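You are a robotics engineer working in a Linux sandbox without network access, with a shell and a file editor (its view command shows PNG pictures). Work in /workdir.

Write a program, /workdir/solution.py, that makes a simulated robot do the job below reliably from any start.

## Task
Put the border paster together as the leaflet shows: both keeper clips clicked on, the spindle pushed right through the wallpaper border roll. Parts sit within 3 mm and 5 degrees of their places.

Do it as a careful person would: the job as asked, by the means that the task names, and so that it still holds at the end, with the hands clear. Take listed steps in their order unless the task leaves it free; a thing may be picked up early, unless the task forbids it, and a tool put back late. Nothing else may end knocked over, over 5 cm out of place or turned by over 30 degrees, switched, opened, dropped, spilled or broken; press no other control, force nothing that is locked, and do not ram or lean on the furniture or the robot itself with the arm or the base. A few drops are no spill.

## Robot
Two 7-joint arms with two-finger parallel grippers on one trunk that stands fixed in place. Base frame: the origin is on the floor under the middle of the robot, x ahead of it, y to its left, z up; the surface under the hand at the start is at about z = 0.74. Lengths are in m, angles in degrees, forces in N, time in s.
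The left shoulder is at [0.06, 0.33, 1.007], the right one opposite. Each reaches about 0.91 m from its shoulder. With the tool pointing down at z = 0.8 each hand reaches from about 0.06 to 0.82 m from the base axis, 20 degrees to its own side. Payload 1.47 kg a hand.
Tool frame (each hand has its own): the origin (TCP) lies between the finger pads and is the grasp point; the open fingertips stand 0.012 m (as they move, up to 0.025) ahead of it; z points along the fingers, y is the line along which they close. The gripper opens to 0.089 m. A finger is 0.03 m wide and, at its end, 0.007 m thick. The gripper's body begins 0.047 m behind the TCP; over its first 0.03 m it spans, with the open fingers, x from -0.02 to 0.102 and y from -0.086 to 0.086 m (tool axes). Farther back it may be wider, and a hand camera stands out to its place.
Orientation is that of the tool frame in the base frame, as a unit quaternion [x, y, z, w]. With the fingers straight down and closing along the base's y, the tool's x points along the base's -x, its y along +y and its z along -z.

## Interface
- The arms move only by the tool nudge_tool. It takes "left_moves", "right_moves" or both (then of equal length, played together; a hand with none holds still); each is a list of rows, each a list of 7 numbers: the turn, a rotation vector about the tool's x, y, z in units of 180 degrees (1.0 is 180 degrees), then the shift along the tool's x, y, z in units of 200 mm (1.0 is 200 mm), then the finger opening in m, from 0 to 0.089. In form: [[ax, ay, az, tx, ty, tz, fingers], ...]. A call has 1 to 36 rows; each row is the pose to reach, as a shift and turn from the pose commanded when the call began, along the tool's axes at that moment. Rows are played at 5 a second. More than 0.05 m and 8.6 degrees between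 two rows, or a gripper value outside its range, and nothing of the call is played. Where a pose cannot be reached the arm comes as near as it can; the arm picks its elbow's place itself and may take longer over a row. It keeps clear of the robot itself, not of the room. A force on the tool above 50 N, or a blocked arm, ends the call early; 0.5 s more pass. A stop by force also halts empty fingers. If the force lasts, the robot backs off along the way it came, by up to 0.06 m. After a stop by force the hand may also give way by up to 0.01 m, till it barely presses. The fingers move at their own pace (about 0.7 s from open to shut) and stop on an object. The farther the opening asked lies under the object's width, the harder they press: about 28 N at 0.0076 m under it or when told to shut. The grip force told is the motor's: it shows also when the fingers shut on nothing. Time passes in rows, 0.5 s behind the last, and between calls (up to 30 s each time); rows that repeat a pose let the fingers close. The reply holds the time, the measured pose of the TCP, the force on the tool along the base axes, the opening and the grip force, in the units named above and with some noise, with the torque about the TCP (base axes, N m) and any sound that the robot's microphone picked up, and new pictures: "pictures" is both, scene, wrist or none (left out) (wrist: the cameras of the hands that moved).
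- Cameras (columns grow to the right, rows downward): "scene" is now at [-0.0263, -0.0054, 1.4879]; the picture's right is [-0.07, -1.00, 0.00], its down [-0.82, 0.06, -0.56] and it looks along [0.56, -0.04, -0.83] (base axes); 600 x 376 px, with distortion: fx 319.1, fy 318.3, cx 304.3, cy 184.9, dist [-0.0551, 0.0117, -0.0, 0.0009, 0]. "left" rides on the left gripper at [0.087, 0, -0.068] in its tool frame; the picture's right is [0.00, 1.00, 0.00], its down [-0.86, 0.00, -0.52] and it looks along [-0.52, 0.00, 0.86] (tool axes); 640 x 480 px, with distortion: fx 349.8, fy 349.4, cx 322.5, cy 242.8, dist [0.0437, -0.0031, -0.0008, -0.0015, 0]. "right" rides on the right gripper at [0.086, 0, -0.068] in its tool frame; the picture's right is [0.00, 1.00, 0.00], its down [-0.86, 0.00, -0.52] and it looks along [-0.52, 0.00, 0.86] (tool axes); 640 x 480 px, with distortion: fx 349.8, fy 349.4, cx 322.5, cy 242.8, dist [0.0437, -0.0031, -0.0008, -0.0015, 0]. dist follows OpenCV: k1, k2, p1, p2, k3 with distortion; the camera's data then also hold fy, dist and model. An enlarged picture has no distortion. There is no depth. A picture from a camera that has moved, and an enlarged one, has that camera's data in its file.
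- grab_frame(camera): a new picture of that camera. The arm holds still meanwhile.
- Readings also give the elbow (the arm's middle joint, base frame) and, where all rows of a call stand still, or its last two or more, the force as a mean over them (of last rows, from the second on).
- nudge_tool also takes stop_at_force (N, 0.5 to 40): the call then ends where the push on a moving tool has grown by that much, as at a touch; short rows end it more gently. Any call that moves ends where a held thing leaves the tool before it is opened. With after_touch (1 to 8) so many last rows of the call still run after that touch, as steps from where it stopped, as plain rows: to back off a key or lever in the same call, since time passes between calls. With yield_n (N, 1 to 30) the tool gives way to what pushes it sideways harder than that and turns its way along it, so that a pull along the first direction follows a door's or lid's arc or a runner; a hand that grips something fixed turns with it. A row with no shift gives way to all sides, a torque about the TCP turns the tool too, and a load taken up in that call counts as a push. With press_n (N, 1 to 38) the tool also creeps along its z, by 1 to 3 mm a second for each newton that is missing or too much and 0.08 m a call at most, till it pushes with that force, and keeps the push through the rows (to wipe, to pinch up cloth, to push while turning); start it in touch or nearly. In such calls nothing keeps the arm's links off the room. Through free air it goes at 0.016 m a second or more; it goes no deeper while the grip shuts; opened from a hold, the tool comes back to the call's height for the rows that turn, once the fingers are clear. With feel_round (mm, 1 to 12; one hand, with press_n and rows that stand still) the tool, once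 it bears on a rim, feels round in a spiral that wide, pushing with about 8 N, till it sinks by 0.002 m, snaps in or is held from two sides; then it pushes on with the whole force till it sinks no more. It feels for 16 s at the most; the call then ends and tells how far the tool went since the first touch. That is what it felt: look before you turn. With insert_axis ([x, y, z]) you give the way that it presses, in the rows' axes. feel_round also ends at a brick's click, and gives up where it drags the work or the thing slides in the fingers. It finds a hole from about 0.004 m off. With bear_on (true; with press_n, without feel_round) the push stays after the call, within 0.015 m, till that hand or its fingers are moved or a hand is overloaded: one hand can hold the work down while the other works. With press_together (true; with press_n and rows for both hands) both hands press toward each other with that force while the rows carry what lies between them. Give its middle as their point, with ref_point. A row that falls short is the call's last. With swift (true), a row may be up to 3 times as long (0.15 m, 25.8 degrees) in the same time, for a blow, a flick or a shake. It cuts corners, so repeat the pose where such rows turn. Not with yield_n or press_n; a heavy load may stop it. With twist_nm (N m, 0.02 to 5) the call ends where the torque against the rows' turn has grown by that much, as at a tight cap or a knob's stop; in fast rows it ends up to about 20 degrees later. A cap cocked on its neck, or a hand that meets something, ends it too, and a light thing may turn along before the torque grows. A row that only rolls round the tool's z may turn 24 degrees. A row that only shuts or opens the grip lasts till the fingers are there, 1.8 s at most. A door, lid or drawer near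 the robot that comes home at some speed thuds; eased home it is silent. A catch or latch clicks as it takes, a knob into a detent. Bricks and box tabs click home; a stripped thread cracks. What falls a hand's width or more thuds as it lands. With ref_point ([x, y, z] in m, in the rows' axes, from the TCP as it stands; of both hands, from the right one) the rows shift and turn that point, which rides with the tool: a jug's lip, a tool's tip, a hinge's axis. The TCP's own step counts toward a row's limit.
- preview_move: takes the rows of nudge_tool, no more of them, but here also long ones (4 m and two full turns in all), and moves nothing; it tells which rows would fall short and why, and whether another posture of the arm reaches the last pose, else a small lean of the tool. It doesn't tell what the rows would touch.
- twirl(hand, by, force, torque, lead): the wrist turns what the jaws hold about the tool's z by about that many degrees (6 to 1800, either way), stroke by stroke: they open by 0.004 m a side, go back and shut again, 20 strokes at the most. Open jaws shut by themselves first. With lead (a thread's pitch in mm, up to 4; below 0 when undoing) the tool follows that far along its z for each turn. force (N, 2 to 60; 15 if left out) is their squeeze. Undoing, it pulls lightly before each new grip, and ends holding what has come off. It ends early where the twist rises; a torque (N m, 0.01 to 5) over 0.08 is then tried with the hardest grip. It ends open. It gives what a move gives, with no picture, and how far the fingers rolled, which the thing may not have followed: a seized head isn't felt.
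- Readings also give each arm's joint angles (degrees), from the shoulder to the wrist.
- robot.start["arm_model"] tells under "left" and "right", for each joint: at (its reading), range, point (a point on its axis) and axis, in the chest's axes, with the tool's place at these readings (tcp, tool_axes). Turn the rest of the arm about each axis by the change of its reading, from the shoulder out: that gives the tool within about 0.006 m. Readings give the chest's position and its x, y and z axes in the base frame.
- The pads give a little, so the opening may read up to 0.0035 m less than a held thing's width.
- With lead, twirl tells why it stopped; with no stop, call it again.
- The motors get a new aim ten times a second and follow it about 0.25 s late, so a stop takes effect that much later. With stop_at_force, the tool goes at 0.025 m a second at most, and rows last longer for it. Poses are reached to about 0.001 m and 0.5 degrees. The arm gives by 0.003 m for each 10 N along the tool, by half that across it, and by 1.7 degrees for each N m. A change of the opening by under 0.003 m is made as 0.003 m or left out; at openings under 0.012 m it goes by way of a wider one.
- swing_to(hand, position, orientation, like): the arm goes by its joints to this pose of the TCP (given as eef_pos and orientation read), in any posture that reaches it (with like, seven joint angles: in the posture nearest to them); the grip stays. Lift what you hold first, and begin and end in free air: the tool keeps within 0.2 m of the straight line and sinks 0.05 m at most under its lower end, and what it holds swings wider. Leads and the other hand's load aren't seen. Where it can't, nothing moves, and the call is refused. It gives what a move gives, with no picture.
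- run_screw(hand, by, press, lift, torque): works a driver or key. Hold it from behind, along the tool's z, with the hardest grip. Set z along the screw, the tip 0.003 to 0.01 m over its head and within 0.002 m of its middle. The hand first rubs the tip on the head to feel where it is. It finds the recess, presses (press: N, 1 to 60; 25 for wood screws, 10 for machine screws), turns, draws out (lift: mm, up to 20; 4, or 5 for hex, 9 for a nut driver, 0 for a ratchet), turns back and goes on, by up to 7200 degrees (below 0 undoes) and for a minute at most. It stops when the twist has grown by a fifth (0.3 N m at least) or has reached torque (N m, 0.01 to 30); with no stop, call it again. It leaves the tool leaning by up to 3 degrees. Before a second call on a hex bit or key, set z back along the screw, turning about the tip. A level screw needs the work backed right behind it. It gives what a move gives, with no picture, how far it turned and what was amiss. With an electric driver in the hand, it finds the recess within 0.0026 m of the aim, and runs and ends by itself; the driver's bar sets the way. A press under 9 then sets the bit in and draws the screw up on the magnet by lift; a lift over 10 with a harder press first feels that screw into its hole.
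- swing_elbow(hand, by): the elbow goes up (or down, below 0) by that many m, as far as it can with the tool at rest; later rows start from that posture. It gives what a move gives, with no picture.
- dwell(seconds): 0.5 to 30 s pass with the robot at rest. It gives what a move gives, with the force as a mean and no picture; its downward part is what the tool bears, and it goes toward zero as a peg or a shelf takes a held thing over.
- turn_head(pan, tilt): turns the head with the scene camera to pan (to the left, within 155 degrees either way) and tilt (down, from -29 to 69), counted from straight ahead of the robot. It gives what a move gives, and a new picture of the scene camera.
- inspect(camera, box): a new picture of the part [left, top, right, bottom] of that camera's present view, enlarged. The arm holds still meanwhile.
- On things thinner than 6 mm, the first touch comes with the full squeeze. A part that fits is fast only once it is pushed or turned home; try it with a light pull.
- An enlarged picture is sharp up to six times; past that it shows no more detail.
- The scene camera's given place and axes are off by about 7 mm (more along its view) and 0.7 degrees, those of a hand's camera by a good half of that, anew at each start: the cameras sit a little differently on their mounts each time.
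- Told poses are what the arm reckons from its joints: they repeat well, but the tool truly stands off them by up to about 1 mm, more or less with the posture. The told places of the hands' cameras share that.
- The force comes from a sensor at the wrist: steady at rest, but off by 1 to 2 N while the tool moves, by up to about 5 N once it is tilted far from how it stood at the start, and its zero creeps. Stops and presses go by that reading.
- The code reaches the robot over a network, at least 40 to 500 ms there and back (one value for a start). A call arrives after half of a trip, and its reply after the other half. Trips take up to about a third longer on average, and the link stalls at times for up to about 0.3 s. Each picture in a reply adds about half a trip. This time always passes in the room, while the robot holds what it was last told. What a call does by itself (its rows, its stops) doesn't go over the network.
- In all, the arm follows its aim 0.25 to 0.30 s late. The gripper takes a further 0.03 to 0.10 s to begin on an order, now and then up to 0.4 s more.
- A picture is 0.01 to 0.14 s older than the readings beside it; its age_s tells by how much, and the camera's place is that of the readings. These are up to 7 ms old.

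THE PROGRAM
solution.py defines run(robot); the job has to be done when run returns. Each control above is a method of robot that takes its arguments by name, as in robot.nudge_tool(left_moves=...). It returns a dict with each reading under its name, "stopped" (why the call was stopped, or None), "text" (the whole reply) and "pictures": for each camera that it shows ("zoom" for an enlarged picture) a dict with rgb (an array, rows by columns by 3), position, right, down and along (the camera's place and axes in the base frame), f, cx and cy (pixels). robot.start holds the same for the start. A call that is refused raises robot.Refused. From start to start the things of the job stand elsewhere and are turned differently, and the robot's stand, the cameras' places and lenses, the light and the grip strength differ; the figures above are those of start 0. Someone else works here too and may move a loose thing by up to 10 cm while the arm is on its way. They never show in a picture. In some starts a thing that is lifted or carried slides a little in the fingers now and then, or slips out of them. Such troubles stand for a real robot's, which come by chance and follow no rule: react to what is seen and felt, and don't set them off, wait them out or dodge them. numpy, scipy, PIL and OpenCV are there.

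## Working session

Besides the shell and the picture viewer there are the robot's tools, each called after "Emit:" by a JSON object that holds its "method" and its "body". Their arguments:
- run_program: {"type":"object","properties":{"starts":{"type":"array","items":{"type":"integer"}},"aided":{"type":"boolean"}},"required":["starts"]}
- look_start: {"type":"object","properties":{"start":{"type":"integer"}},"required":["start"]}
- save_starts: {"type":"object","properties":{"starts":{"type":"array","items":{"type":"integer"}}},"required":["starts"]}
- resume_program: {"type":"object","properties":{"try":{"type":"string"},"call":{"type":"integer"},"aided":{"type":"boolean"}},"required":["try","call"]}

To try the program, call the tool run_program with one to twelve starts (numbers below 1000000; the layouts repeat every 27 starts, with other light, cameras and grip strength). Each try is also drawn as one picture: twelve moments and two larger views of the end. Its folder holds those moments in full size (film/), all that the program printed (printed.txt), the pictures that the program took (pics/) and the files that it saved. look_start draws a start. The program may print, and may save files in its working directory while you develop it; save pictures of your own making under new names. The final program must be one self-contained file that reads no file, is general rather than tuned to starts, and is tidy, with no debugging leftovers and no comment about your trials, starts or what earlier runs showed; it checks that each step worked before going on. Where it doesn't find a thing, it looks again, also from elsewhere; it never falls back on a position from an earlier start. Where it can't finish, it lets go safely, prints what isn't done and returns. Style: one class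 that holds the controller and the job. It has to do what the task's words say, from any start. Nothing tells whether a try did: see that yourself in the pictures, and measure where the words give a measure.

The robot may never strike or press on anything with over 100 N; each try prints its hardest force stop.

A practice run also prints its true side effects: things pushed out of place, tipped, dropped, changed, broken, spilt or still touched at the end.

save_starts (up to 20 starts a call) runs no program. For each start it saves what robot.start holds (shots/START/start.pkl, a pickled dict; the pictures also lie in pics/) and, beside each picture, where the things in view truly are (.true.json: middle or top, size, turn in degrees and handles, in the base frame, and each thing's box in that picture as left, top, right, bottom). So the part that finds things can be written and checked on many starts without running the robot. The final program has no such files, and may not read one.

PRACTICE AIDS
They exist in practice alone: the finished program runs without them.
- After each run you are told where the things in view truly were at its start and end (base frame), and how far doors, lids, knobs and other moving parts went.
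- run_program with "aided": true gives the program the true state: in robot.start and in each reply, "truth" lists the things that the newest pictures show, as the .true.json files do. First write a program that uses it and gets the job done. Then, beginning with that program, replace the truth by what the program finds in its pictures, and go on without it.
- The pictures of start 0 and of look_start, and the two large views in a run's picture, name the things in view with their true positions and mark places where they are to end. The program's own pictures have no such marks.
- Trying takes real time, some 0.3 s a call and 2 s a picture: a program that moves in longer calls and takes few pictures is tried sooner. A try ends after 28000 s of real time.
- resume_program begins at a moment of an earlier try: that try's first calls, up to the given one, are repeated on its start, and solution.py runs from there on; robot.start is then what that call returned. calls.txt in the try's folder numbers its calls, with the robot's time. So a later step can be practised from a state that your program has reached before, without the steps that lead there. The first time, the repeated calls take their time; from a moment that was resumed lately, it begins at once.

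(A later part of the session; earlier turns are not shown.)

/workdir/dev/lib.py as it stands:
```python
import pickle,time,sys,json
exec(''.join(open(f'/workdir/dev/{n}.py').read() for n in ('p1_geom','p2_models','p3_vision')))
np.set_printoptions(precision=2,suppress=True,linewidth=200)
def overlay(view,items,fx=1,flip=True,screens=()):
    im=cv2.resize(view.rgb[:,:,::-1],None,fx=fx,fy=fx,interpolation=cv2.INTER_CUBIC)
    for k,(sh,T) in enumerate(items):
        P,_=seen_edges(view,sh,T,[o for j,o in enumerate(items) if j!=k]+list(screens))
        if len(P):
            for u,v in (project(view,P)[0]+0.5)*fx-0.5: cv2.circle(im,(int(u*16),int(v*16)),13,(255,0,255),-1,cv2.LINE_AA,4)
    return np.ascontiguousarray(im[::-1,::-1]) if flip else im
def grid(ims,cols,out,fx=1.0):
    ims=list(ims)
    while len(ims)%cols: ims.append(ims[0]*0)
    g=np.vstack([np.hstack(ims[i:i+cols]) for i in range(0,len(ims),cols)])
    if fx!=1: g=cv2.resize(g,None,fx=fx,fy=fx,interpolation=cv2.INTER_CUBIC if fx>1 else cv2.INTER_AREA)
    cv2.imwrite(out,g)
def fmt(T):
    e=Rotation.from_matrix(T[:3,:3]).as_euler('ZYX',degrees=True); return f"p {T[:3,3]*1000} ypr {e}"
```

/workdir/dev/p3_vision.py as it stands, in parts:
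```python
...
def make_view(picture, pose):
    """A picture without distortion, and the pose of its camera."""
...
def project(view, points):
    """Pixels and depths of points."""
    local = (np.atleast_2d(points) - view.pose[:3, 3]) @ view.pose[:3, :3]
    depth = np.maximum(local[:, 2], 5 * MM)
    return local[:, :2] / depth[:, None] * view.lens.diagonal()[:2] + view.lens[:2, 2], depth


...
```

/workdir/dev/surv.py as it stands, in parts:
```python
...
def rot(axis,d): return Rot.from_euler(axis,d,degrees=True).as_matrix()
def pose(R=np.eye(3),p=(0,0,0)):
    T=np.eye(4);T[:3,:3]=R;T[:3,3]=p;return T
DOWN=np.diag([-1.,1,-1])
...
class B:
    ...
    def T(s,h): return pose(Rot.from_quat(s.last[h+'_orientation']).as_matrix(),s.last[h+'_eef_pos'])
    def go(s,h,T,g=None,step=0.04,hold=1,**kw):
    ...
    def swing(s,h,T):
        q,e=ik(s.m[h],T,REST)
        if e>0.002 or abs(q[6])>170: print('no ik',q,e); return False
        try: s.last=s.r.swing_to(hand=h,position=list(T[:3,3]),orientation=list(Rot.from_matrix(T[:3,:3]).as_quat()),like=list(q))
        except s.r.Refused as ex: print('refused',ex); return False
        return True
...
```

View /workdir/start0/pics/000_scene.png

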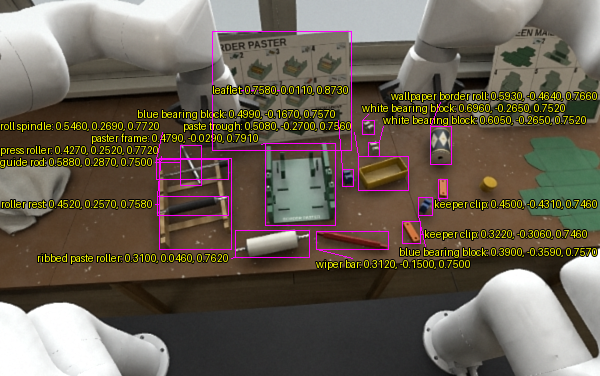

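```bash
cd /workdir; cat dev/mont.py dev/lst.py; cat shots/0/pics/000_scene.true.json | head -80; ls runs/007_start0/pics | head -20; ls runs/007_start0
```

```text
import pickle, numpy as np, cv2, json
ims=[]
for s in range(20):
    d=pickle.load(open(f'shots/{s}/start.pkl','rb'))
    im=d['pictures']['scene']['rgb'][:,:,::-1].copy()
    cv2.putText(im,str(s),(5,25),0,1,(0,255,255),2)
    ims.append(im)
for k in range(4):
    a=ims[k*6:k*6+6]
    while len(a)<6: a.append(a[0]*0)
    cv2.imwrite(f'tmp/m{k}.png',cv2.resize(np.vstack([np.hstack(a[i:i+2]) for i in (0,2,4)]),None,fx=1.3,fy=1.3,interpolation=cv2.INTER_CUBIC))
for s in range(20):
    t=json.load(open(f'shots/{s}/pics/000_scene.true.json'))['things']
    d=pickle.load(open(f'shots/{s}/start.pkl','rb'))
    print('---',s,d['left_eef_pos'],d['right_eef_pos'],d['head pan, tilt'],d['chest position'])
    print('; '.join(f"{''.join(w[:4] for w in x['name'].split()[:2])} {x['centre'][0]:.2f},{x['centre'][1]:.2f},{x['centre'][2]:.3f} y{x['yaw']:.0f}"+(f" T{x['tilt']}" if x['tilt'] else '') for x in t))
import pickle, json
for s in range(6,20):
    t=json.load(open(f'shots/{s}/pics/000_scene.true.json'))['things']
    d=pickle.load(open(f'shots/{s}/start.pkl','rb'))
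    print('---',s,d['left_eef_pos'],d['right_eef_pos'],d['head pan, tilt'])
    print('; '.join((f"{''.join(w[:4] for w in x['name'].split()[:2])} {x['centre'][0]:.2f},{x['centre'][1]:.2f},{x['centre'][2]:.3f} y{x['yaw']:.0f}"+(f" T{x['tilt']}" if x['tilt'] else '')) if 'yaw' in x else str(x) for x in t))
{"time_s": 0.0, "things": [{"name": "paster frame", "centre": [0.479, -0.029, 0.791], "size": [0.168, 0.21, 0.103], "yaw": -90.0, "tilt": 0, "foot_top_z": [0.74, 0.843], "box": [265, 143, 335, 225]}, {"name": "paste trough", "centre": [0.508, -0.27, 0.756], "size": [0.131, 0.056, 0.033], "yaw": 106.0, "tilt": 0, "foot_top_z": [0.74, 0.773], "box": [358, 156, 408, 190]}, {"name": "white bearing block", "centre": [0.605, -0.265, 0.752], "size": [0.019, 0.032, 0.024], "yaw": -82.0, "tilt": 0, "foot_top_z": [0.74, 0.764], "box": [368, 142, 379, 156]}, {"name": "blue bearing block", "centre": [0.499, -0.167, 0.757], "size": [0.019, 0.032, 0.034], "yaw": -81.0, "tilt": 0, "foot_top_z": [0.74, 0.773], "box": [342, 169, 353, 186]}, {"name": "white bearing block", "centre": [0.696, -0.265, 0.752], "size": [0.019, 0.032, 0.024], "yaw": 118.0, "tilt": 0, "foot_top_z": [0.74, 0.764], "box": [362, 120, 374, 134]}, {"name": "blue bearing block", "centre": [0.39, -0.359, 0.757], "size": [0.019, 0.032, 0.034], "yaw": 50.0, "tilt": 0, "foot_top_z": [0.74, 0.773], "box": [418, 197, 432, 215]}, {"name": "ribbed paste roller", "centre": [0.31, 0.046, 0.762], "size": [0.182, 0.044, 0.044], "yaw": -81.0, "tilt": 0, "foot_top_z": [0.74, 0.784], "box": [235, 230, 309, 257]}, {"name": "press roller", "centre": [0.427, 0.252, 0.772], "size": [0.182, 0.024, 0.024], "yaw": -78.0, "tilt": 0, "foot_top_z": [0.76, 0.784], "box": [157, 196, 228, 215]}, {"name": "guide rod", "centre": [0.588, 0.287, 0.75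], "size": [0.178, 0.014, 0.014], "yaw": 26.0, "tilt": 16, "foot_top_z": [0.737, 0.762], "box": [180, 145, 201, 185]}, {"name": "roll spindle", "centre": [0.546, 0.269, 0.772], "size": [0.202, 0.022, 0.022], "yaw": -78.0, "tilt": 0, "foot_top_z": [0.761, 0.783], "box": [156, 159, 228, 179]}, {"name": "wiper bar", "centre": [0.312, -0.15, 0.75], "size": [0.178, 0.014, 0.02], "yaw": 73.0, "tilt": 0, "foot_top_z": [0.74, 0.76], "box": [316, 231, 388, 249]}, {"name": "wallpaper border roll", "centre": [0.593, -0.464, 0.766], "size": [0.106, 0.053, 0.053], "yaw": -18.0, "tilt": 0, "foot_top_z": [0.74, 0.793], "box": [430, 126, 451, 164]}, {"name": "keeper clip", "centre": [0.322, -0.306, 0.746], "size": [0.018, 0.056, 0.012], "yaw": 105.0, "tilt": 0, "foot_top_z": [0.74, 0.752], "box": [402, 221, 420, 243]}, {"name": "keeper clip", "centre": [0.45, -0.431, 0.746], "size": [0.018, 0.056, 0.012], "yaw": -107.0, "tilt": 0, "foot_top_z": [0.74, 0.752], "box": [438, 179, 447, 198]}, {"name": "roller rest", "centre": [0.452, 0.257, 0.758], "size": [0.166, 0.23, 0.036], "yaw": -78.0, "tilt": 0, "foot_top_z": [0.74, 0.776], "box": [159, 158, 231, 249]}, {"name": "leaflet", "centre": [0.758, 0.011, 0.873], "size": [0.42, 0.193, 0.265], "yaw": -85.0, "tilt": 0, "foot_top_z": [0.74, 1.005], "box": [212, 31, 351, 150]}]}000_left.json
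000_left.png
000_right.json
000_right.png
000_scene.json
000_scene.png
006_right.json
006_right.png
007_zoom.json
007_zoom.png
008_zoom.json
008_zoom.png
009_zoom.json
009_zoom.png
010_zoom.json
010_zoom.png
011_zoom.json
011_zoom.png
014_right.json
014_right.png
calls.txt
film
film.png
pics
printed.txt
solution.py
views.pkl
```

```bash
cd /workdir; cat > dev/t8.py <<'E'
exec(open('dev/lib.py').read())
V=pickle.load(open('tmp/v67.pkl','rb'))
for i,v in enumerate(V):
    if i>=52: print(i,v['tag'],v['hand'],v['g'],'dist' in v, end=' | ')
ims=[V[52+k]['rgb'][:,:,::-1] for k in (79,82,85,88)]
grid(ims,2,'tmp/a.png')
E
python3 dev/t8.py
```

```text
52 all -90 45 right 0.0889 True | 53 trough -90 45 right 0.0889 False | 54 white -90 45 right 0.0889 False | 55 blue -90 45 right 0.0889 False | 56 roll -90 45 right 0.0889 False | 57 clip -90 45 right 0.0889 False | 58 all 90 45 right 0.0889 True | 59 trough 90 45 right 0.0889 False | 60 white 90 45 right 0.0889 False | 61 blue 90 45 right 0.0889 False | 62 roll 90 45 right 0.0889 False | 63 clip 90 45 right 0.0889 False | 64 all 180 60 right 0.0889 True | 65 trough 180 60 right 0.0889 False | 66 white 180 60 right 0.0889 False | 67 blue 180 60 right 0.0889 False | 68 roll 180 60 right 0.0889 False | 69 clip 180 60 right 0.0889 False | 70 all -10 88 right 0.0889 True | 71 wiper -10 88 right 0.0889 False | 72 wiperA -10 88 right 0.0889 False | 73 wiperB -10 88 right 0.0889 False | 74 rib -10 88 right 0.0889 False | 75 ribA -10 88 right 0.0889 False | 76 all -10 50 right 0.0889 True | 77 wiper -10 50 right 0.0889 False | 78 wiperA -10 50 right 0.0889 False | 79 wiperB -10 50 right 0.0889 False | 80 rib -10 50 right 0.0889 False | 81 ribA -10 50 right 0.0889 False | 82 all 170 50 right 0.0889 True | 83 wiper 170 50 right 0.0889 False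 | 84 wiperA 170 50 right 0.0889 False | 85 wiperB 170 50 right 0.0889 False | 86 rib 170 50 right 0.0889 False | 87 ribA 170 50 right 0.0889 False | 88 all 80 45 right 0.0889 True | 89 wiper 80 45 right 0.0889 False | 90 wiperA 80 45 right 0.0889 False | 91 rib 80 45 right 0.0889 False | 92 ribA 80 45 right 0.0889 False | 93 all 12 88 left 0.0889 True | 94 rest 12 88 left 0.0889 False | 95 press 12 88 left 0.0889 False | 96 rod 12 88 left 0.0889 False | 97 spindle 12 88 left 0.0889 False | 98 knob 12 88 left 0.0889 False | 99 tip 12 88 left 0.0889 False | 100 pressA 12 88 left 0.0889 False | 101 rodA 12 88 left 0.0889 False | 102 all 12 50 left 0.0889 True | 103 rest 12 50 left 0.0889 False | 104 press 12 50 left 0.0889 False | 105 rod 12 50 left 0.0889 False | 106 spindle 12 50 left 0.0889 False | 107 knob 12 50 left 0.0889 False | 108 tip 12 50 left 0.0889 False | 109 pressA 12 50 left 0.0889 False | 110 rodA 12 50 left 0.0889 False | 111 all 102 50 left 0.0889 True | 112 rest 102 50 left 0.0889 False | 113 press 102 50 left 0.0889 False | 114 rod 102 50 left 0.0889 False | 115 spindle 102 50 left 0.0889 False | 116 knob 102 50 left 0.0889 False | 117 tip 102 50 left 0.0889 False | 118 pressA 102 50 left 0.0889 False | 119 rodA 102 50 left 0.0889 False | 120 all -78 50 left 0.0889 True | 121 rest -78 50 left 0.0889 False | 122 press -78 50 left 0.0889 False | 123 rod -78 50 left 0.0889 False | 124 spindle -78 50 left 0.0889 False | 125 knob -78 50 left 0.0889 False | 126 tip -78 50 left 0.0889 False | 127 pressA -78 50 left 0.0889 False | 128 rodA -78 50 left 0.0889 False | 129 grip 90 0.089 right 0.0889 True | 130 gripZ 90 0.089 right 0.0889 False | 131 own 0.089 left 0.0889 True | 132 grip 90 0.045 right 0.0889 True | 133 gripZ 90 0.045 right 0.0889 False | 134 own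 0.045 left 0.0452 True | 135 grip 90 0.02 right 0.0889 True | 136 gripZ 90 0.02 right 0.0889 False | 137 own 0.02 left 0.0203 True | 138 grip 90 0.0 right 0.0889 True | 139 gripZ 90 0.0 right 0.0889 False | 140 own 0.0 left 0.0 True | 141 grip 180 0.089 right 0.0889 True | 142 gripZ 180 0.089 right 0.0889 False | 143 grip 180 0.045 right 0.0889 True | 144 gripZ 180 0.045 right 0.0889 False | 145 grip 180 0.02 right 0.0889 True | 146 gripZ 180 0.02 right 0.0889 False | 147 grip 180 0.0 right 0.0889 True | 148 gripZ 180 0.0 right 0.0889 False | 
```

View /workdir/tmp/a.png

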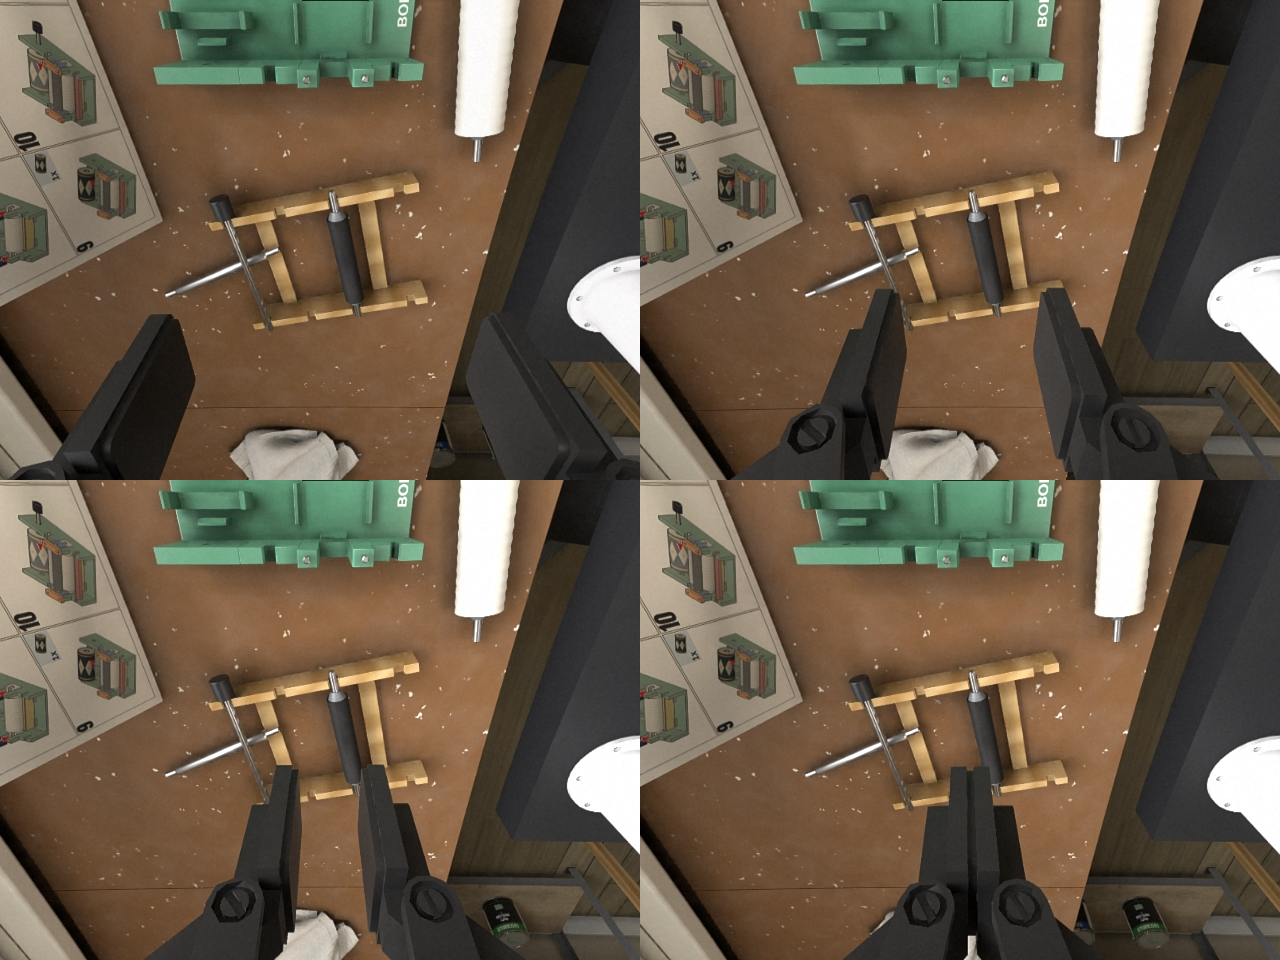

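```bash
cd /workdir; cat > dev/t8.py <<'E'
exec(open('dev/lib.py').read())
V=pickle.load(open('tmp/v67.pkl','rb'))
ML=np.load('tmp/mount_left.npy')
def rect(view,o,u,v,W,H,s=8):
    U,Vv=np.meshgrid(np.arange(W*s)/s,np.arange(H*s)/s)
    P=(np.array(o)+U[...,None]*np.array(u)+Vv[...,None]*np.array(v)).reshape(-1,3)*MM
    px=project(view,P)[0].reshape(H*s,W*s,2).astype(np.float32)
    im=cv2.remap(view.rgb[:,:,::-1],px,None,cv2.INTER_CUBIC)
    im=(255*(im/255.)**0.55).astype(np.uint8)
    for a in range(0,W+1,10): cv2.line(im,(a*s,0),(a*s,H*s),(0,255,255),1)
    for a in range(0,H+1,10): cv2.line(im,(0,a*s),(W*s,a*s),(0,255,255),1)
    return im
ims=[]
for k,g in((131,88.9),(134,45.2)):
    v=make_view(V[k],ML)
    for s in(-1,1): ims.append(rect(v,(30,s*g/2,30),(-1,0,0),(0,0,-1),60,70,6))
grid(ims,4,'tmp/a.png')
ims=[]
for k,g in((134,45.2),(137,20.3),(140,0)):
    v=make_view(V[k],ML)
    ims.append(rect(v,(15,-40,30),(0,1,0),(0,0,-1),80,70,6))
for k,g in((134,45.2),(137,20.3),(140,0)):
    v=make_view(V[k],ML)
    ims.append(rect(v,(7.5,-40,30),(0,1,0),(0,0,-1),80,70,6))
grid(ims,3,'tmp/b.png')
E
python3 dev/t8.py
```

```text
(no output)
```

View /workdir/tmp/a.png

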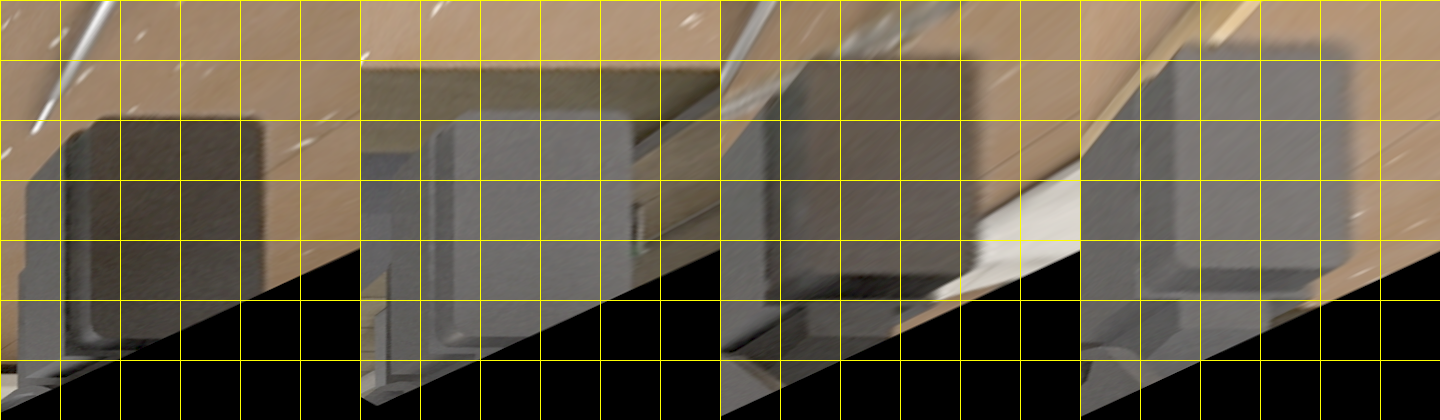

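View /workdir/tmp/b.png

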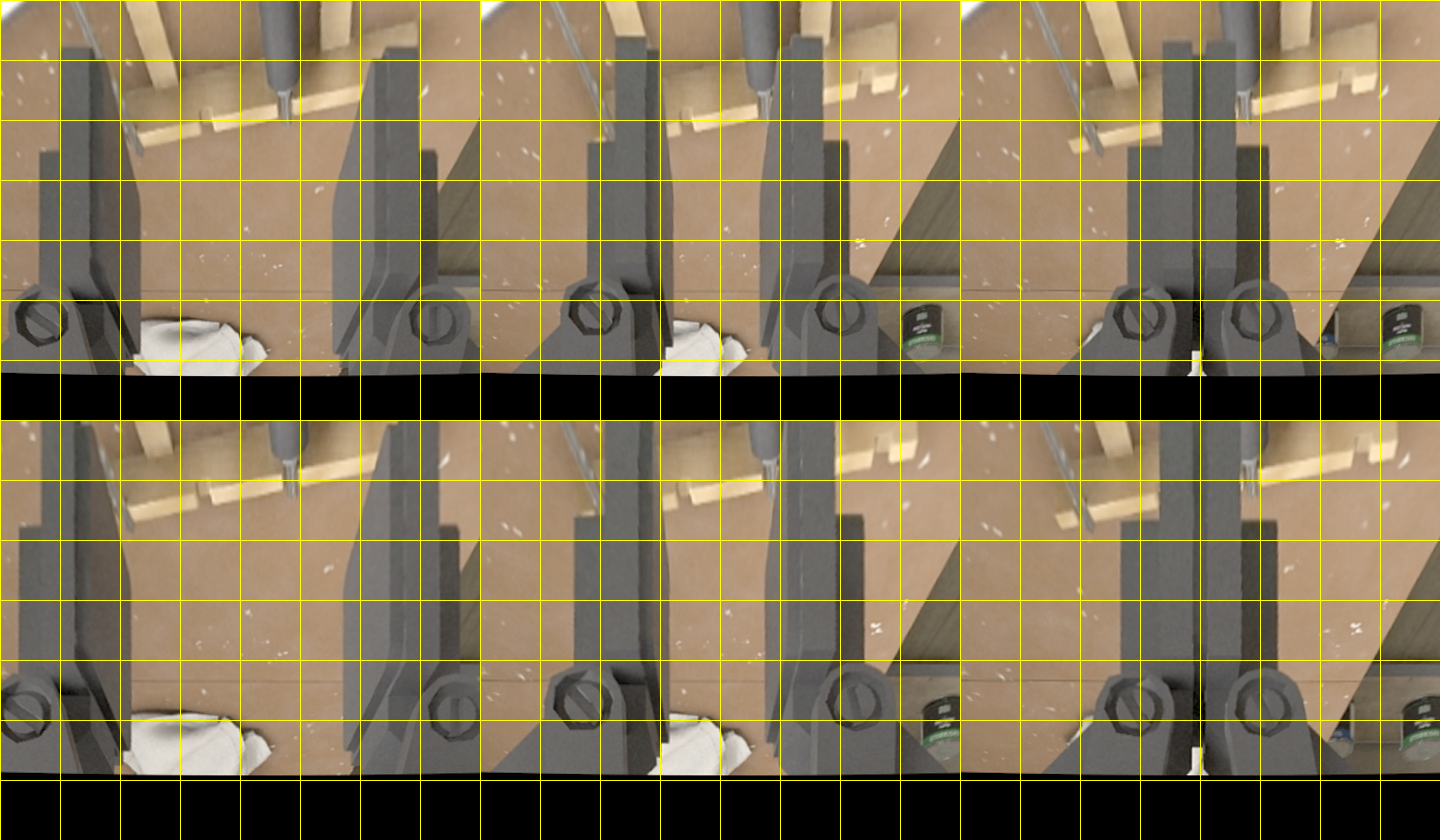

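```bash
cd /workdir; cat runs/006_start0/printed.txt | cut -c1-200 | head -30; grep -v -e inspect -e grab runs/006_start0/calls.txt | cut -c1-150 | head -30; python3 - <<'E'
import pickle
d=pickle.load(open('shots/0/start.pkl','rb'))
print(d.keys()); print(d['arm_model']['right'])
E
```

```text
right ik [  83.  -15.  -34.  134.  -35.   49. -110.] real [ 113.  -26.  -59.  132.  -49.   58. -100.] err [-0.5 -0.4 -0.2] 5.5
right ik [ 169.  -67.  -83.   64.  -57.  114. -118.] real [ 172.  -46. -114.   68.  -29.   99. -130.] err [-0.3  0.3  0.2] 8.4
right ik [ 82.  10. -31. 106. -19.  68. -76.] real [ 172.  -24. -108.  104.  -45.   82.  -58.] err [ 0.8 -0.2  0.7] 11.9
right ik [ 68.  37. -31.  69.   1.  94. -50.] real [176. -50. -93.  90. -64. 106. -38.] err [-32.8 -16.    0.2] 13.6
no ik [ 41.  63. -19.  18.  13. 122. -11.] 0.004614787344114459
right ik [ 43.  49. -37.  49.  33. 111.  18.] real [176. -50. -93.  90. -64. 106. -37.] err [-105.3   56.4    0.2] 15.4
right ik [ 81. -11. -35. 124. -21.  56.  56.] real [130. -38. -69. 121. -52.  74.  78.] err [ 0.3 -0.3  0.5] 20.6
right ik [ 53.  24. -42.  90.  35.  87.  49.] real [143. -50. -98.  91. -27.  83.  91.] err [-0.4 -0.3 -1. ] 24.1
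right ik [ 70.  -7. -48. 125.  20.  53. 100.] real [108. -36. -78. 125. -20.  53. 130.] err [ 0.2 -0.5  0.6] 26.6
left ik [  84.   -5.  -31.  125.  -28.   48. -110.] real [  43.   -4.    9.  126.  -24.   47. -113.] err [ 0.2 -0.4  0.1] 34.6
left ik [ 184.  -70.  -78.   49.  -68.  119. -117.] real [  31.   40.    5.   54.    5.   99. -145.] err [-0.2  0.1  0.8] 36.8
left ik [ 81.  20. -28.  94. -14.  72. -77.] real [ 58.  19.  -1.  93. -23.  75. -70.] err [ 0.7 -0.9  0.3] 39.6
left ik [ 64.  53. -32.  42.   8. 106. -49.] real [ 55.  50.  -6.  42. -10. 106. -42.] err [-0.6 -0.  -0.1] 42.0
no ik [ 41.  70. -14.   6.  12. 126.  -6.] 0.038705371291274805
no ik [ 32.  64. -12.  15.  24. 120.  33.] 0.00790696481929775
left ik [ 82.  -1. -33. 115. -14.  56.  56.] real [ 65.  -1. -16. 115. -14.  56.  56.] err [ 0.1 -0.3 -0.2] 46.6
left ik [ 54.  29. -39.  84.  38.  87.  55.] real [ 44.  26. -26.  85.  32.  84.  58.] err [ 0.3  0.5 -0. ] 49.4
left ik [ 71.  -0. -44. 120.  26.  52. 102.] real [ 55.  -0. -29. 120.  26.  53. 102.] err [-0.4 -0.1 -0.1] 51.8
119.59671759605408 52
1 3.0 s nudge_tool
2 5.5 s nudge_tool
9 8.4 s nudge_tool
16 11.9 s nudge_tool
19 13.6 s nudge_tool
26 15.4 s nudge_tool
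33 20.6 s nudge_tool
40 24.1 s nudge_tool
43 26.6 s nudge_tool
50 30.8 s nudge_tool
51 34.6 s nudge_tool
53 36.8 s nudge_tool
55 39.6 s nudge_tool
57 42.0 s nudge_tool
64 46.6 s nudge_tool
66 49.4 s nudge_tool
68 51.8 s nudge_tool
70 55.5 s nudge_tool
dict_keys(['stopped', 'text', 'time', 'left_eef_pos', 'left_orientation', 'left_contact_force', 'left_ft_torque', 'left_opening', 'left_grip_force', 'left_joint angles', 'left_elbow', 'right_eef_pos', 'right_orientation', 'right_contact_force', 'right_ft_torque', 'right_opening', 'right_grip_force', 'right_joint angles', 'right_elbow', 'chest position', 'chest axes', 'head pan, tilt', 'pictures', 'arm_model'])
{'at': [96.97, -48.52, -66.13, 118.44, -43.32, 87.23, -136.62], 'range': [[-175.0, 175.0], [-116.0, 118.0], [-175.0, 175.0], [-3.0, 181.0], [-175.0, 175.0], [-95.0, 178.0], [-175.0, 175.0]], 'point': [[0.06, -0.33, 0.0], [0.06, -0.33, 0.0], [0.0866, -0.5479, 0.1941], [0.1326, -0.5281, 0.21], [0.4198, -0.3301, 0.2496], [0.4198, -0.3301, 0.2496], [0.4751, -0.2779, 0.1525]], 'axis': [[0.0, 0.0, 1.0], [-0.9926, -0.1213, 0.0], [0.0909, -0.7437, 0.6623], [-0.4751, 0.5521, 0.6851], [0.7263, 0.6856, -0.0488], [-0.6864, 0.7272, -0.0001], [-0.0003, -0.0005, -1.0]], 'slides': [False, False, False, False, False, False, False], 'tcp': [0.475, -0.278, 0.0028], 'tool_axes': [[-1.0, 0.0006, 0.0003], [0.0006, 1.0, -0.0005], [-0.0003, -0.0005, -1.0]]}
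```

View /workdir/tmp/m1.png

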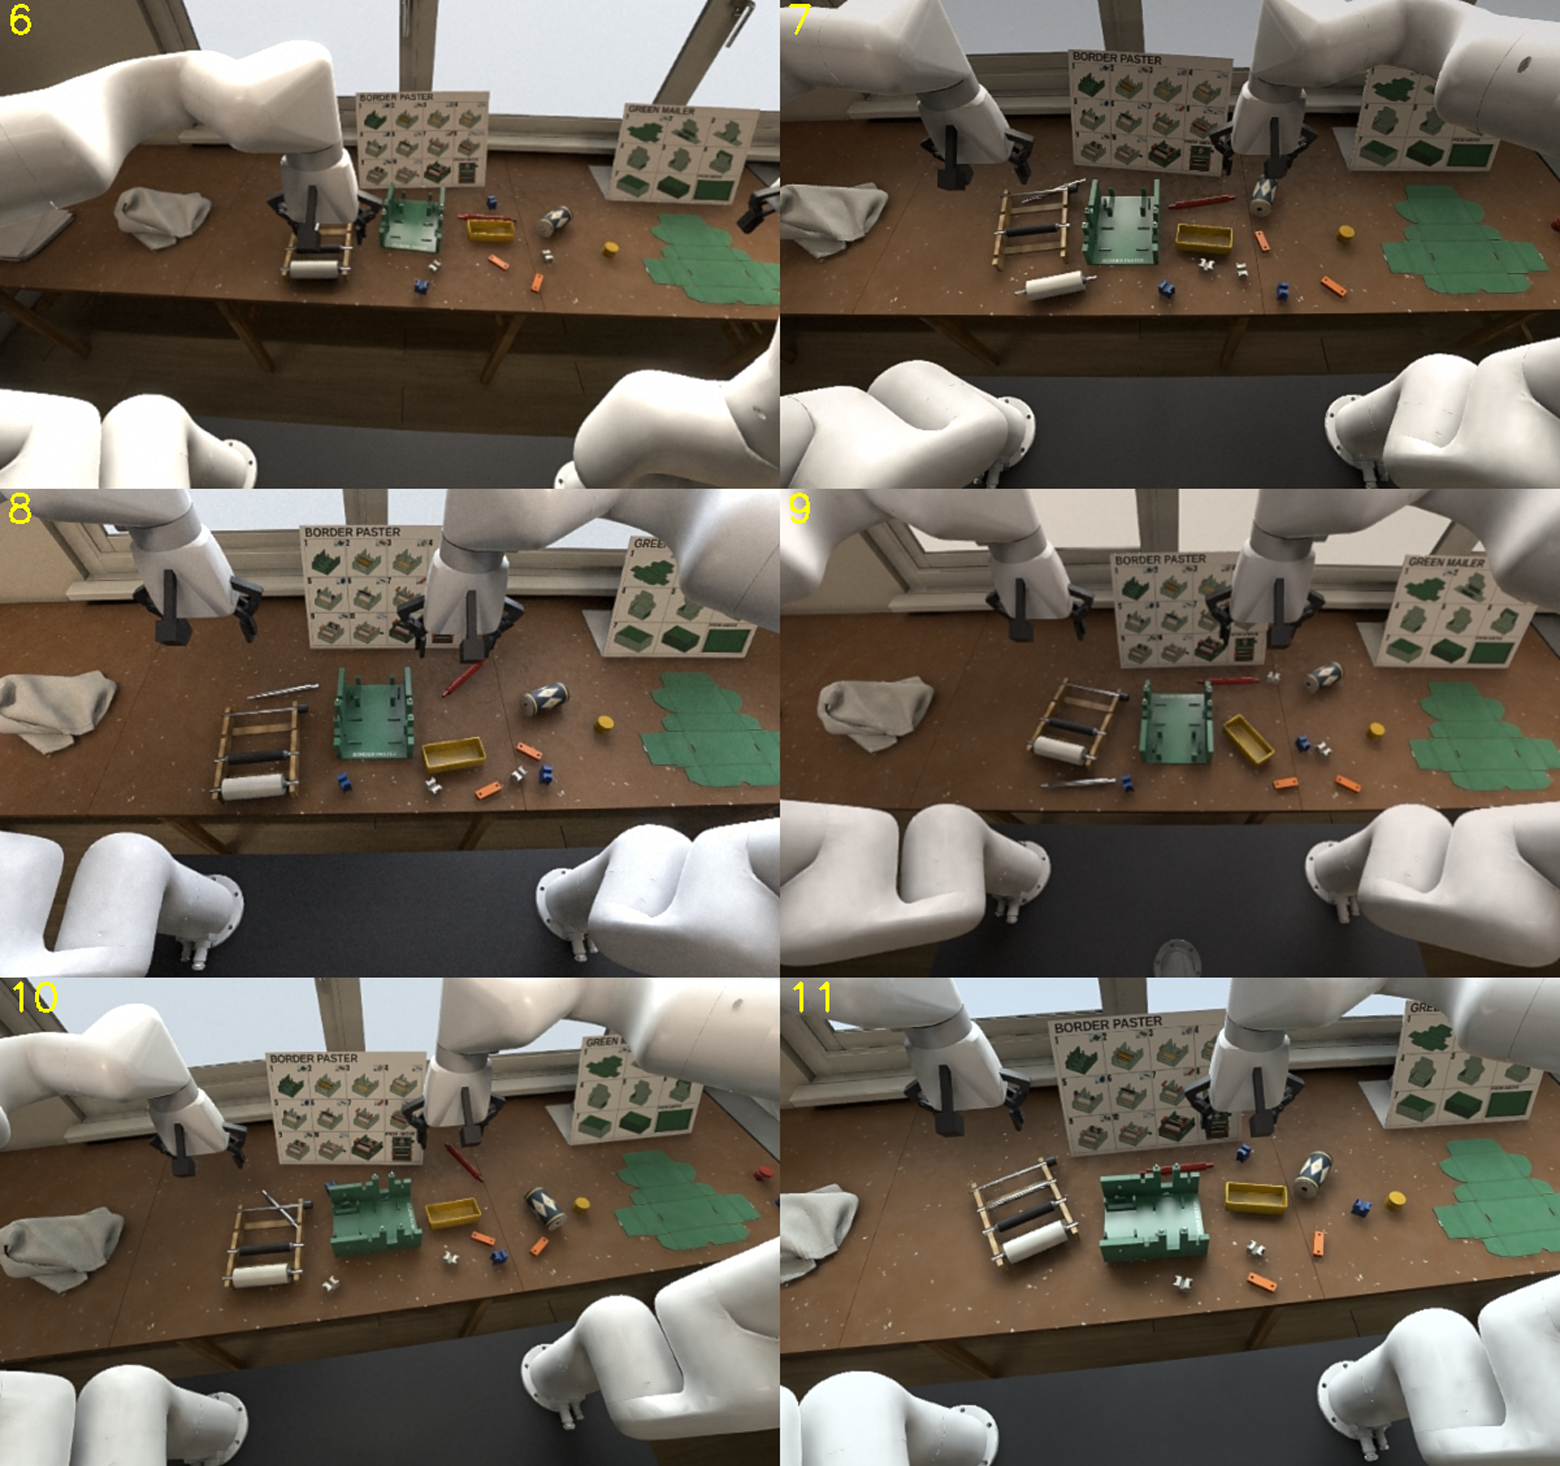

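```bash
cd /workdir; cat dev/surv.py > solution.py; cat >> solution.py <<'E'
def run(robot):
    b=B(robot); h='right'
    F=pose(rot('z',-89.62),(0.4788,-0.0295,0.7404))
    G=F@pose(rot('z',90)@DOWN,(0.078,0.06,0.25))
    t=b.last['time']; print(b.swing(h,G), b.last['time']-t, b.last[h+'_joint angles'], ((b.T(h)-G)[:3,3]*1000))
    print(b.last['text'][:600])
    G[2,3]=0.74+0.11; b.go(h,G,g=0.04)
    def err(): D=np.linalg.inv(G)@b.T(h); return np.r_[D[:3,3]*1000,np.degrees(Rot.from_matrix(D[:3,:3]).as_rotvec())].round(2)
    print(err())
    for k in range(3): b.go(h,G); print('corr',err(),b.last['time'])
    for ax in (0,1,2):
        for d in (0.3,0.3,-0.3,-0.3,-0.3,1,-1):
            r=[0,0,0,0,0,0,0.04]; r[3+ax]=d/200
            b.last=robot.nudge_tool(right_moves=[r]); print(ax,d,err()[:3],end=';')
        print()
    for d in (0.3,0.3,-0.3,-0.3):
        b.last=robot.nudge_tool(right_moves=[[0,0,d/180,0,0,0,0.04]]); print(d,err()[3:],end=';')
    print(b.last['time'],b.last[h+'_orientation'])
    G[2,3]=0.74+0.072; b.go(h,G)
    b.go(h,G,g=0.0,hold=4); print('grip',b.last[h+'_opening'],b.last[h+'_grip_force'],b.last[h+'_contact_force'],err())
    for k in range(4):
        G=pose(p=(0.004,0,0))@G; b.go(h,G,step=0.002); print('drag',b.last[h+'_contact_force'],b.last[h+'_ft_torque'],err())
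    if abs(b.last[h+'_contact_force'][0])<15:
        C=pose(p=(0.495,-0.0295,0))
        G=pose(p=(0.05,0,0))@G; b.go(h,G,step=0.005);print('drag',b.last[h+'_contact_force'],b.last[h+'_ft_torque'],err())
        G=pose(p=(0,0,0.01))@G; b.go(h,G,step=0.005);print('lift',b.last[h+'_contact_force'],b.last[h+'_ft_torque'],err())
        G=pose(p=(0,0,0.05))@G; b.go(h,G,step=0.01);print('lift',b.last[h+'_contact_force'],b.last[h+'_ft_torque'],err())
        b.last=robot.dwell(seconds=1); print(b.last['text'][:500])
        G=pose(p=(0,0,-0.06))@G; b.go(h,G,step=0.01,stop_at_force=10);print(b.last['text'][:700])
    b.go(h,b.T(h),g=0.04,hold=3)
    G[2,3]=1.0; b.go(h,G)
E
```

```text
(no output)
```

Emit:
{"method": "run_program", "body": {"starts": [0]}}

```text
start 0: the program ran to its end; ended at 49 s after 43 calls; force stops 0; side effects: none; picture: runs/008_start0/film.png
truly, at the start (base frame, m): paster frame middle [0.479, -0.029, 0.791], turned -90.0 degrees; paste trough middle [0.508, -0.27, 0.756], turned 106.0 degrees; white bearing block middle [0.605, -0.265, 0.752], turned -82.0 degrees; blue bearing block middle [0.499, -0.167, 0.757], turned -81.0 degrees; white bearing block middle [0.696, -0.265, 0.752], turned 118.0 degrees; blue bearing block middle [0.39, -0.359, 0.757], turned 50.0 degrees; ribbed paste roller middle [0.31, 0.046, 0.762], turned -81.0 degrees; press roller middle [0.427, 0.252, 0.772], turned -78.0 degrees; guide rod middle [0.588, 0.287, 0.75], turned 26.0 degrees; roll spindle middle [0.546, 0.269, 0.772], turned -78.0 degrees; wiper bar middle [0.312, -0.15, 0.75], turned 73.0 degrees; wallpaper border roll middle [0.593, -0.464, 0.766], turned -18.0 degrees; keeper clip middle [0.322, -0.306, 0.746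], turned 105.0 degrees; keeper clip middle [0.45, -0.431, 0.746], turned -107.0 degrees; roller rest middle [0.452, 0.257, 0.758], turned -78.0 degrees; leaflet middle [0.758, 0.011, 0.873], turned -85.0 degrees
truly, at the end (base frame, m): paster frame middle [0.565, -0.027, 0.791], turned -89.0 degrees; paste trough middle [0.508, -0.27, 0.756], turned 106.0 degrees; white bearing block middle [0.605, -0.265, 0.752], turned -82.0 degrees; blue bearing block middle [0.499, -0.167, 0.757], turned -81.0 degrees; white bearing block middle [0.696, -0.265, 0.752], turned 118.0 degrees; blue bearing block middle [0.39, -0.359, 0.757], turned 50.0 degrees; ribbed paste roller middle [0.31, 0.046, 0.762], turned -81.0 degrees; press roller middle [0.427, 0.252, 0.772], turned -78.0 degrees; guide rod middle [0.588, 0.287, 0.75], turned 26.0 degrees; roll spindle middle [0.546, 0.269, 0.772], turned -78.0 degrees; wiper bar middle [0.312, -0.15, 0.75], turned 73.0 degrees; wallpaper border roll middle [0.593, -0.464, 0.766], turned -18.0 degrees; keeper clip middle [0.322, -0.306, 0.746], turned 105.0 degrees; keeper clip middle [0.45, -0.431, 0.746], turned -107.0 degrees; leaflet middle [0.778, 0.011, 0.873], turned -89.0 degrees; roller rest middle [0.452, 0.257, 0.758], turned -78.0 degrees
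 0.3 ];0 -1 [0.31 0.5  0.3 ];
1 0.3 [0.31 0.5  0.3 ];1 0.3 [0.31 0.5  0.3 ];1 -0.3 [0.31 0.5  0.3 ];1 -0.3 [0.31 0.5  0.3 ];1 -0.3 [0.31 0.5  0.3 ];1 1 [0.31 0.5  0.3 ];1 -1 [0.31 0.5  0.3 ];
2 0.3 [0.31 0.5  0.3 ];2 0.3 [-0.48 -0.6   1.8 ];2 -0.3 [-0.68 -0.5   0.4 ];2 -0.3 [-0.68 -0.5   0.6 ];2 -0.3 [-0.58 -0.5   0.6 ];2 1 [-0.58 -0.5   1.4 ];2 -1 [-0.58 -0.6   0.3 ];
0.3 [0.   0.   0.27];0.3 [0.   0.   0.84];-0.3 [0.   0.   0.84];-0.3 [0.   0.   0.27];27.6 [-0.001, 1.0, 0.0, 0.0]
grip 0.012 28.0 [0.2, -0.8, -0.3] [-0.08 -0.3  -0.4   0.    0.   -0.08]
drag [-7.6, -2.8, 3.9] [-0.05, 0.11, -0.06] [ 3.42 -0.08 -0.3   0.23  0.46 -0.08]
drag [-10.4, -2.0, 4.1] [-0.09, 0.11, 0.41] [ 1.7   1.91 -0.   -0.12  0.34 -1.  ]
drag [-11.9, 0.2, 5.3] [-0.05, 0.25, 0.75] [ 1.1   2.11  0.1   0.   -0.11 -0.88]
drag [-10.5, 2.2, 5.1] [-0.09, 0.47, 0.76] [-0.09  1.5   0.5   0.12 -0.23 -0.42]
drag [-8.5, 1.2, 0.2] [0.05, 0.01, 0.61] [-0.17 -2.7   0.5  -0.23  0.11  0.38]
lift [-2.6, 0.5, -10.3] [-0.58, -0.26, 0.24] [-3.06 -3.92  5.2   0.92 -0.11  1.18]
lift [-0.2, -0.5, -10.5] [-0.63, -0.01, 0.17] [-2.57 -1.82 -6.6   0.35 -0.8   0.49]
time: 44.0
left_eef_pos: [0.4444, 0.1282, 1.0091]
left_orientation: [-0.001, 1.0, -0.002, -0.002]
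left_contact_force: [0.1, -0.2, -0.2]
left_mean force: [0.15, -0.13, -0.28]
left_ft_torque: [0.02, 0.02, 0.0]
left_opening: 0.0889
left_grip_force: 0.1
left_joint angles: [48.1, -8.7, -19.2, 118.8, -2.8, 69.4, -149.9]
left_elbow: [0.0758, 0.338, 1.3039]
right_eef_pos: [0.608, -0.1086, 0.8787]
right_orientation: [0.0, 1.0, -0.003, 0.007]
right_contact_force: [0.2, -1.3, -9.9]
right_mean force: [0.03,
STOP stopped in row 4 (right hand): the force on the tool changed by as much as was asked; the commanded pose now lies on the row's line, as far along as the tool got
time: 46.1
left_eef_pos: [0.4445, 0.1282, 1.0091]
left_orientation: [-0.001, 1.0, -0.002, -0.002]
left_contact_force: [0.1, 0.1, -0.4]
left_ft_torque: [-0.03, 0.03, 0.0]
left_opening: 0.0889
left_grip_force: 0.1
left_joint angles: [48.1, -8.7, -19.2, 118.8, -2.8, 69.4, -149.9]
left_elbow: [0.0758, 0.338, 1.3039]
right_eef_pos: [0.6077, -0.1066, 0.8557]
right_orientation: [0.009, 1.0, 0.001, 0.004]
right_contact_force: [0.7, 1.4, -10.1]
right_ft_torque: [-0.33, -0.16, -0.27]
right_opening: 0.012
right_grip_force: 27.8
right_joint angles: [21.1, 29.4, 1.3, 95.8, -0.9, 54.4, -156.2]
right_elbow: [0.2361, -0.261, 1.2369]
right joints allow a turn about the tool's z of: [360.0, -20.0]
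chest posit
```

```bash
cd /workdir; head -c 2600 runs/008_start0/printed.txt; echo; tail -c 500 runs/008_start0/printed.txt
```

```text
True 2.4 [24.2, 10.4, 0.7, 100.3, -0.1, 69.2, -155.6] [0.084  0.1004 0.2   ]
time: 2.4
left_eef_pos: [0.4442, 0.1283, 1.0092]
left_orientation: [-0.001, 1.0, -0.002, -0.002]
left_contact_force: [0.3, 0.0, 0.0]
left_ft_torque: [-0.01, 0.05, 0.0]
left_opening: 0.0889
left_grip_force: 0.1
left_joint angles: [48.1, -8.7, -19.2, 118.8, -2.8, 69.4, -149.9]
left_elbow: [0.0758, 0.338, 1.3039]
right_eef_pos: [0.5394, -0.107, 0.9906]
right_orientation: [-0.005, 1.0, 0.001, 0.001]
right_contact_force: [-0.2, 0.0, 0.1]
right_ft_torque: [0.0, -0.03, 0.01]
right_opening: 0.0889
right_grip_force: 0.0
right_joint angles: [24.2, 10.4, 0.7, 100.3, -0.1, 69.2, -155.6]
right_elbow: [0.15
[ 0.72 -0.79  0.2  -0.    0.11  0.27]
corr [-0.79  0.6   0.3   0.    0.   -0.19] 5.1
corr [ 0.42 -0.6  -0.7   0.    0.   -0.19] 6.1
corr [0.31 0.6  0.4  0.   0.   0.27] 7.1
0 0.3 [0.31 0.5  0.3 ];0 0.3 [0.31 0.5  0.3 ];0 -0.3 [0.31 0.5  0.3 ];0 -0.3 [0.31 0.5  0.3 ];0 -0.3 [0.31 0.5  0.3 ];0 1 [0.31 0.5  0.3 ];0 -1 [0.31 0.5  0.3 ];
1 0.3 [0.31 0.5  0.3 ];1 0.3 [0.31 0.5  0.3 ];1 -0.3 [0.31 0.5  0.3 ];1 -0.3 [0.31 0.5  0.3 ];1 -0.3 [0.31 0.5  0.3 ];1 1 [0.31 0.5  0.3 ];1 -1 [0.31 0.5  0.3 ];
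2 0.3 [0.31 0.5  0.3 ];2 0.3 [-0.48 -0.6   1.8 ];2 -0.3 [-0.68 -0.5   0.4 ];2 -0.3 [-0.68 -0.5   0.6 ];2 -0.3 [-0.58 -0.5   0.6 ];2 1 [-0.58 -0.5   1.4 ];2 -1 [-0.58 -0.6   0.3 ];
0.3 [0.   0.   0.27];0.3 [0.   0.   0.84];-0.3 [0.   0.   0.84];-0.3 [0.   0.   0.27];27.6 [-0.001, 1.0, 0.0, 0.0]
grip 0.012 28.0 [0.2, -0.8, -0.3] [-0.08 -0.3  -0.4   0.    0.   -0.08]
drag [-7.6, -2.8, 3.9] [-0.05, 0.11, -0.06] [ 3.42 -0.08 -0.3   0.23  0.46 -0.08]
drag [-10.4, -2.0, 4.1] [-0.09, 0.11, 0.41] [ 1.7   1.91 -0.   -0.12  0.34 -1.  ]
drag [-11.9, 0.2, 5.3] [-0.05, 0.25, 0.75] [ 1.1   2.11  0.1   0.   -0.11 -0.88]
drag [-10.5, 2.2, 5.1] [-0.09, 0.47, 0.76] [-0.09  1.5   0.5   0.12 -0.23 -0.42]
drag [-8.5, 1.2, 0.2] [0.05, 0.01, 0.61] [-0.17 -2.7   0.5  -0.23  0.11  0.38]
lift [-2.6, 0.5, -10.3] [-0.58, -0.26, 0.24] [-3.06 -3.92  5.2   0.92 -0.11  1.18]
lift [-0.2, -0.5, -10.5] [-0.63, -0.01, 0.17] [-2.57 -1.82 -6.6   0.35 -0.8   0.49]
time: 44.0
left_eef_pos: [0.4444, 0.1282, 1.0091]
left_orientation: [-0.001, 1.0, -0.002, -0.002]
left_contact_force: [0.1, -0.2, -0.2]
left_mean force: [0.15, -0.13, -0.28]
left_ft_torque: [0.02, 0.02, 0.0]
left_opening: 0.0889
left_grip_force: 0.1
left_joint angles: [48.1, -8.7, -19.2, 118.8, -2.8, 69.4, -149.9]
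left_elbow: [0.0758, 0.338, 1.3039]
right_eef_pos: [0.608, -0.1086, 0.8787]
right_orientation: [0.0, 1.0, -0.003, 0.007]
right_contact_force: [0.2, -1.3, -9.9]
right_mean
force: 0.1
left_joint angles: [48.1, -8.7, -19.2, 118.8, -2.8, 69.4, -149.9]
left_elbow: [0.0758, 0.338, 1.3039]
right_eef_pos: [0.6077, -0.1066, 0.8557]
right_orientation: [0.009, 1.0, 0.001, 0.004]
right_contact_force: [0.7, 1.4, -10.1]
right_ft_torque: [-0.33, -0.16, -0.27]
right_opening: 0.012
right_grip_force: 27.8
right_joint angles: [21.1, 29.4, 1.3, 95.8, -0.9, 54.4, -156.2]
right_elbow: [0.2361, -0.261, 1.2369]
right joints allow a turn about the tool's z of: [360.0, -20.0]
chest posit
```

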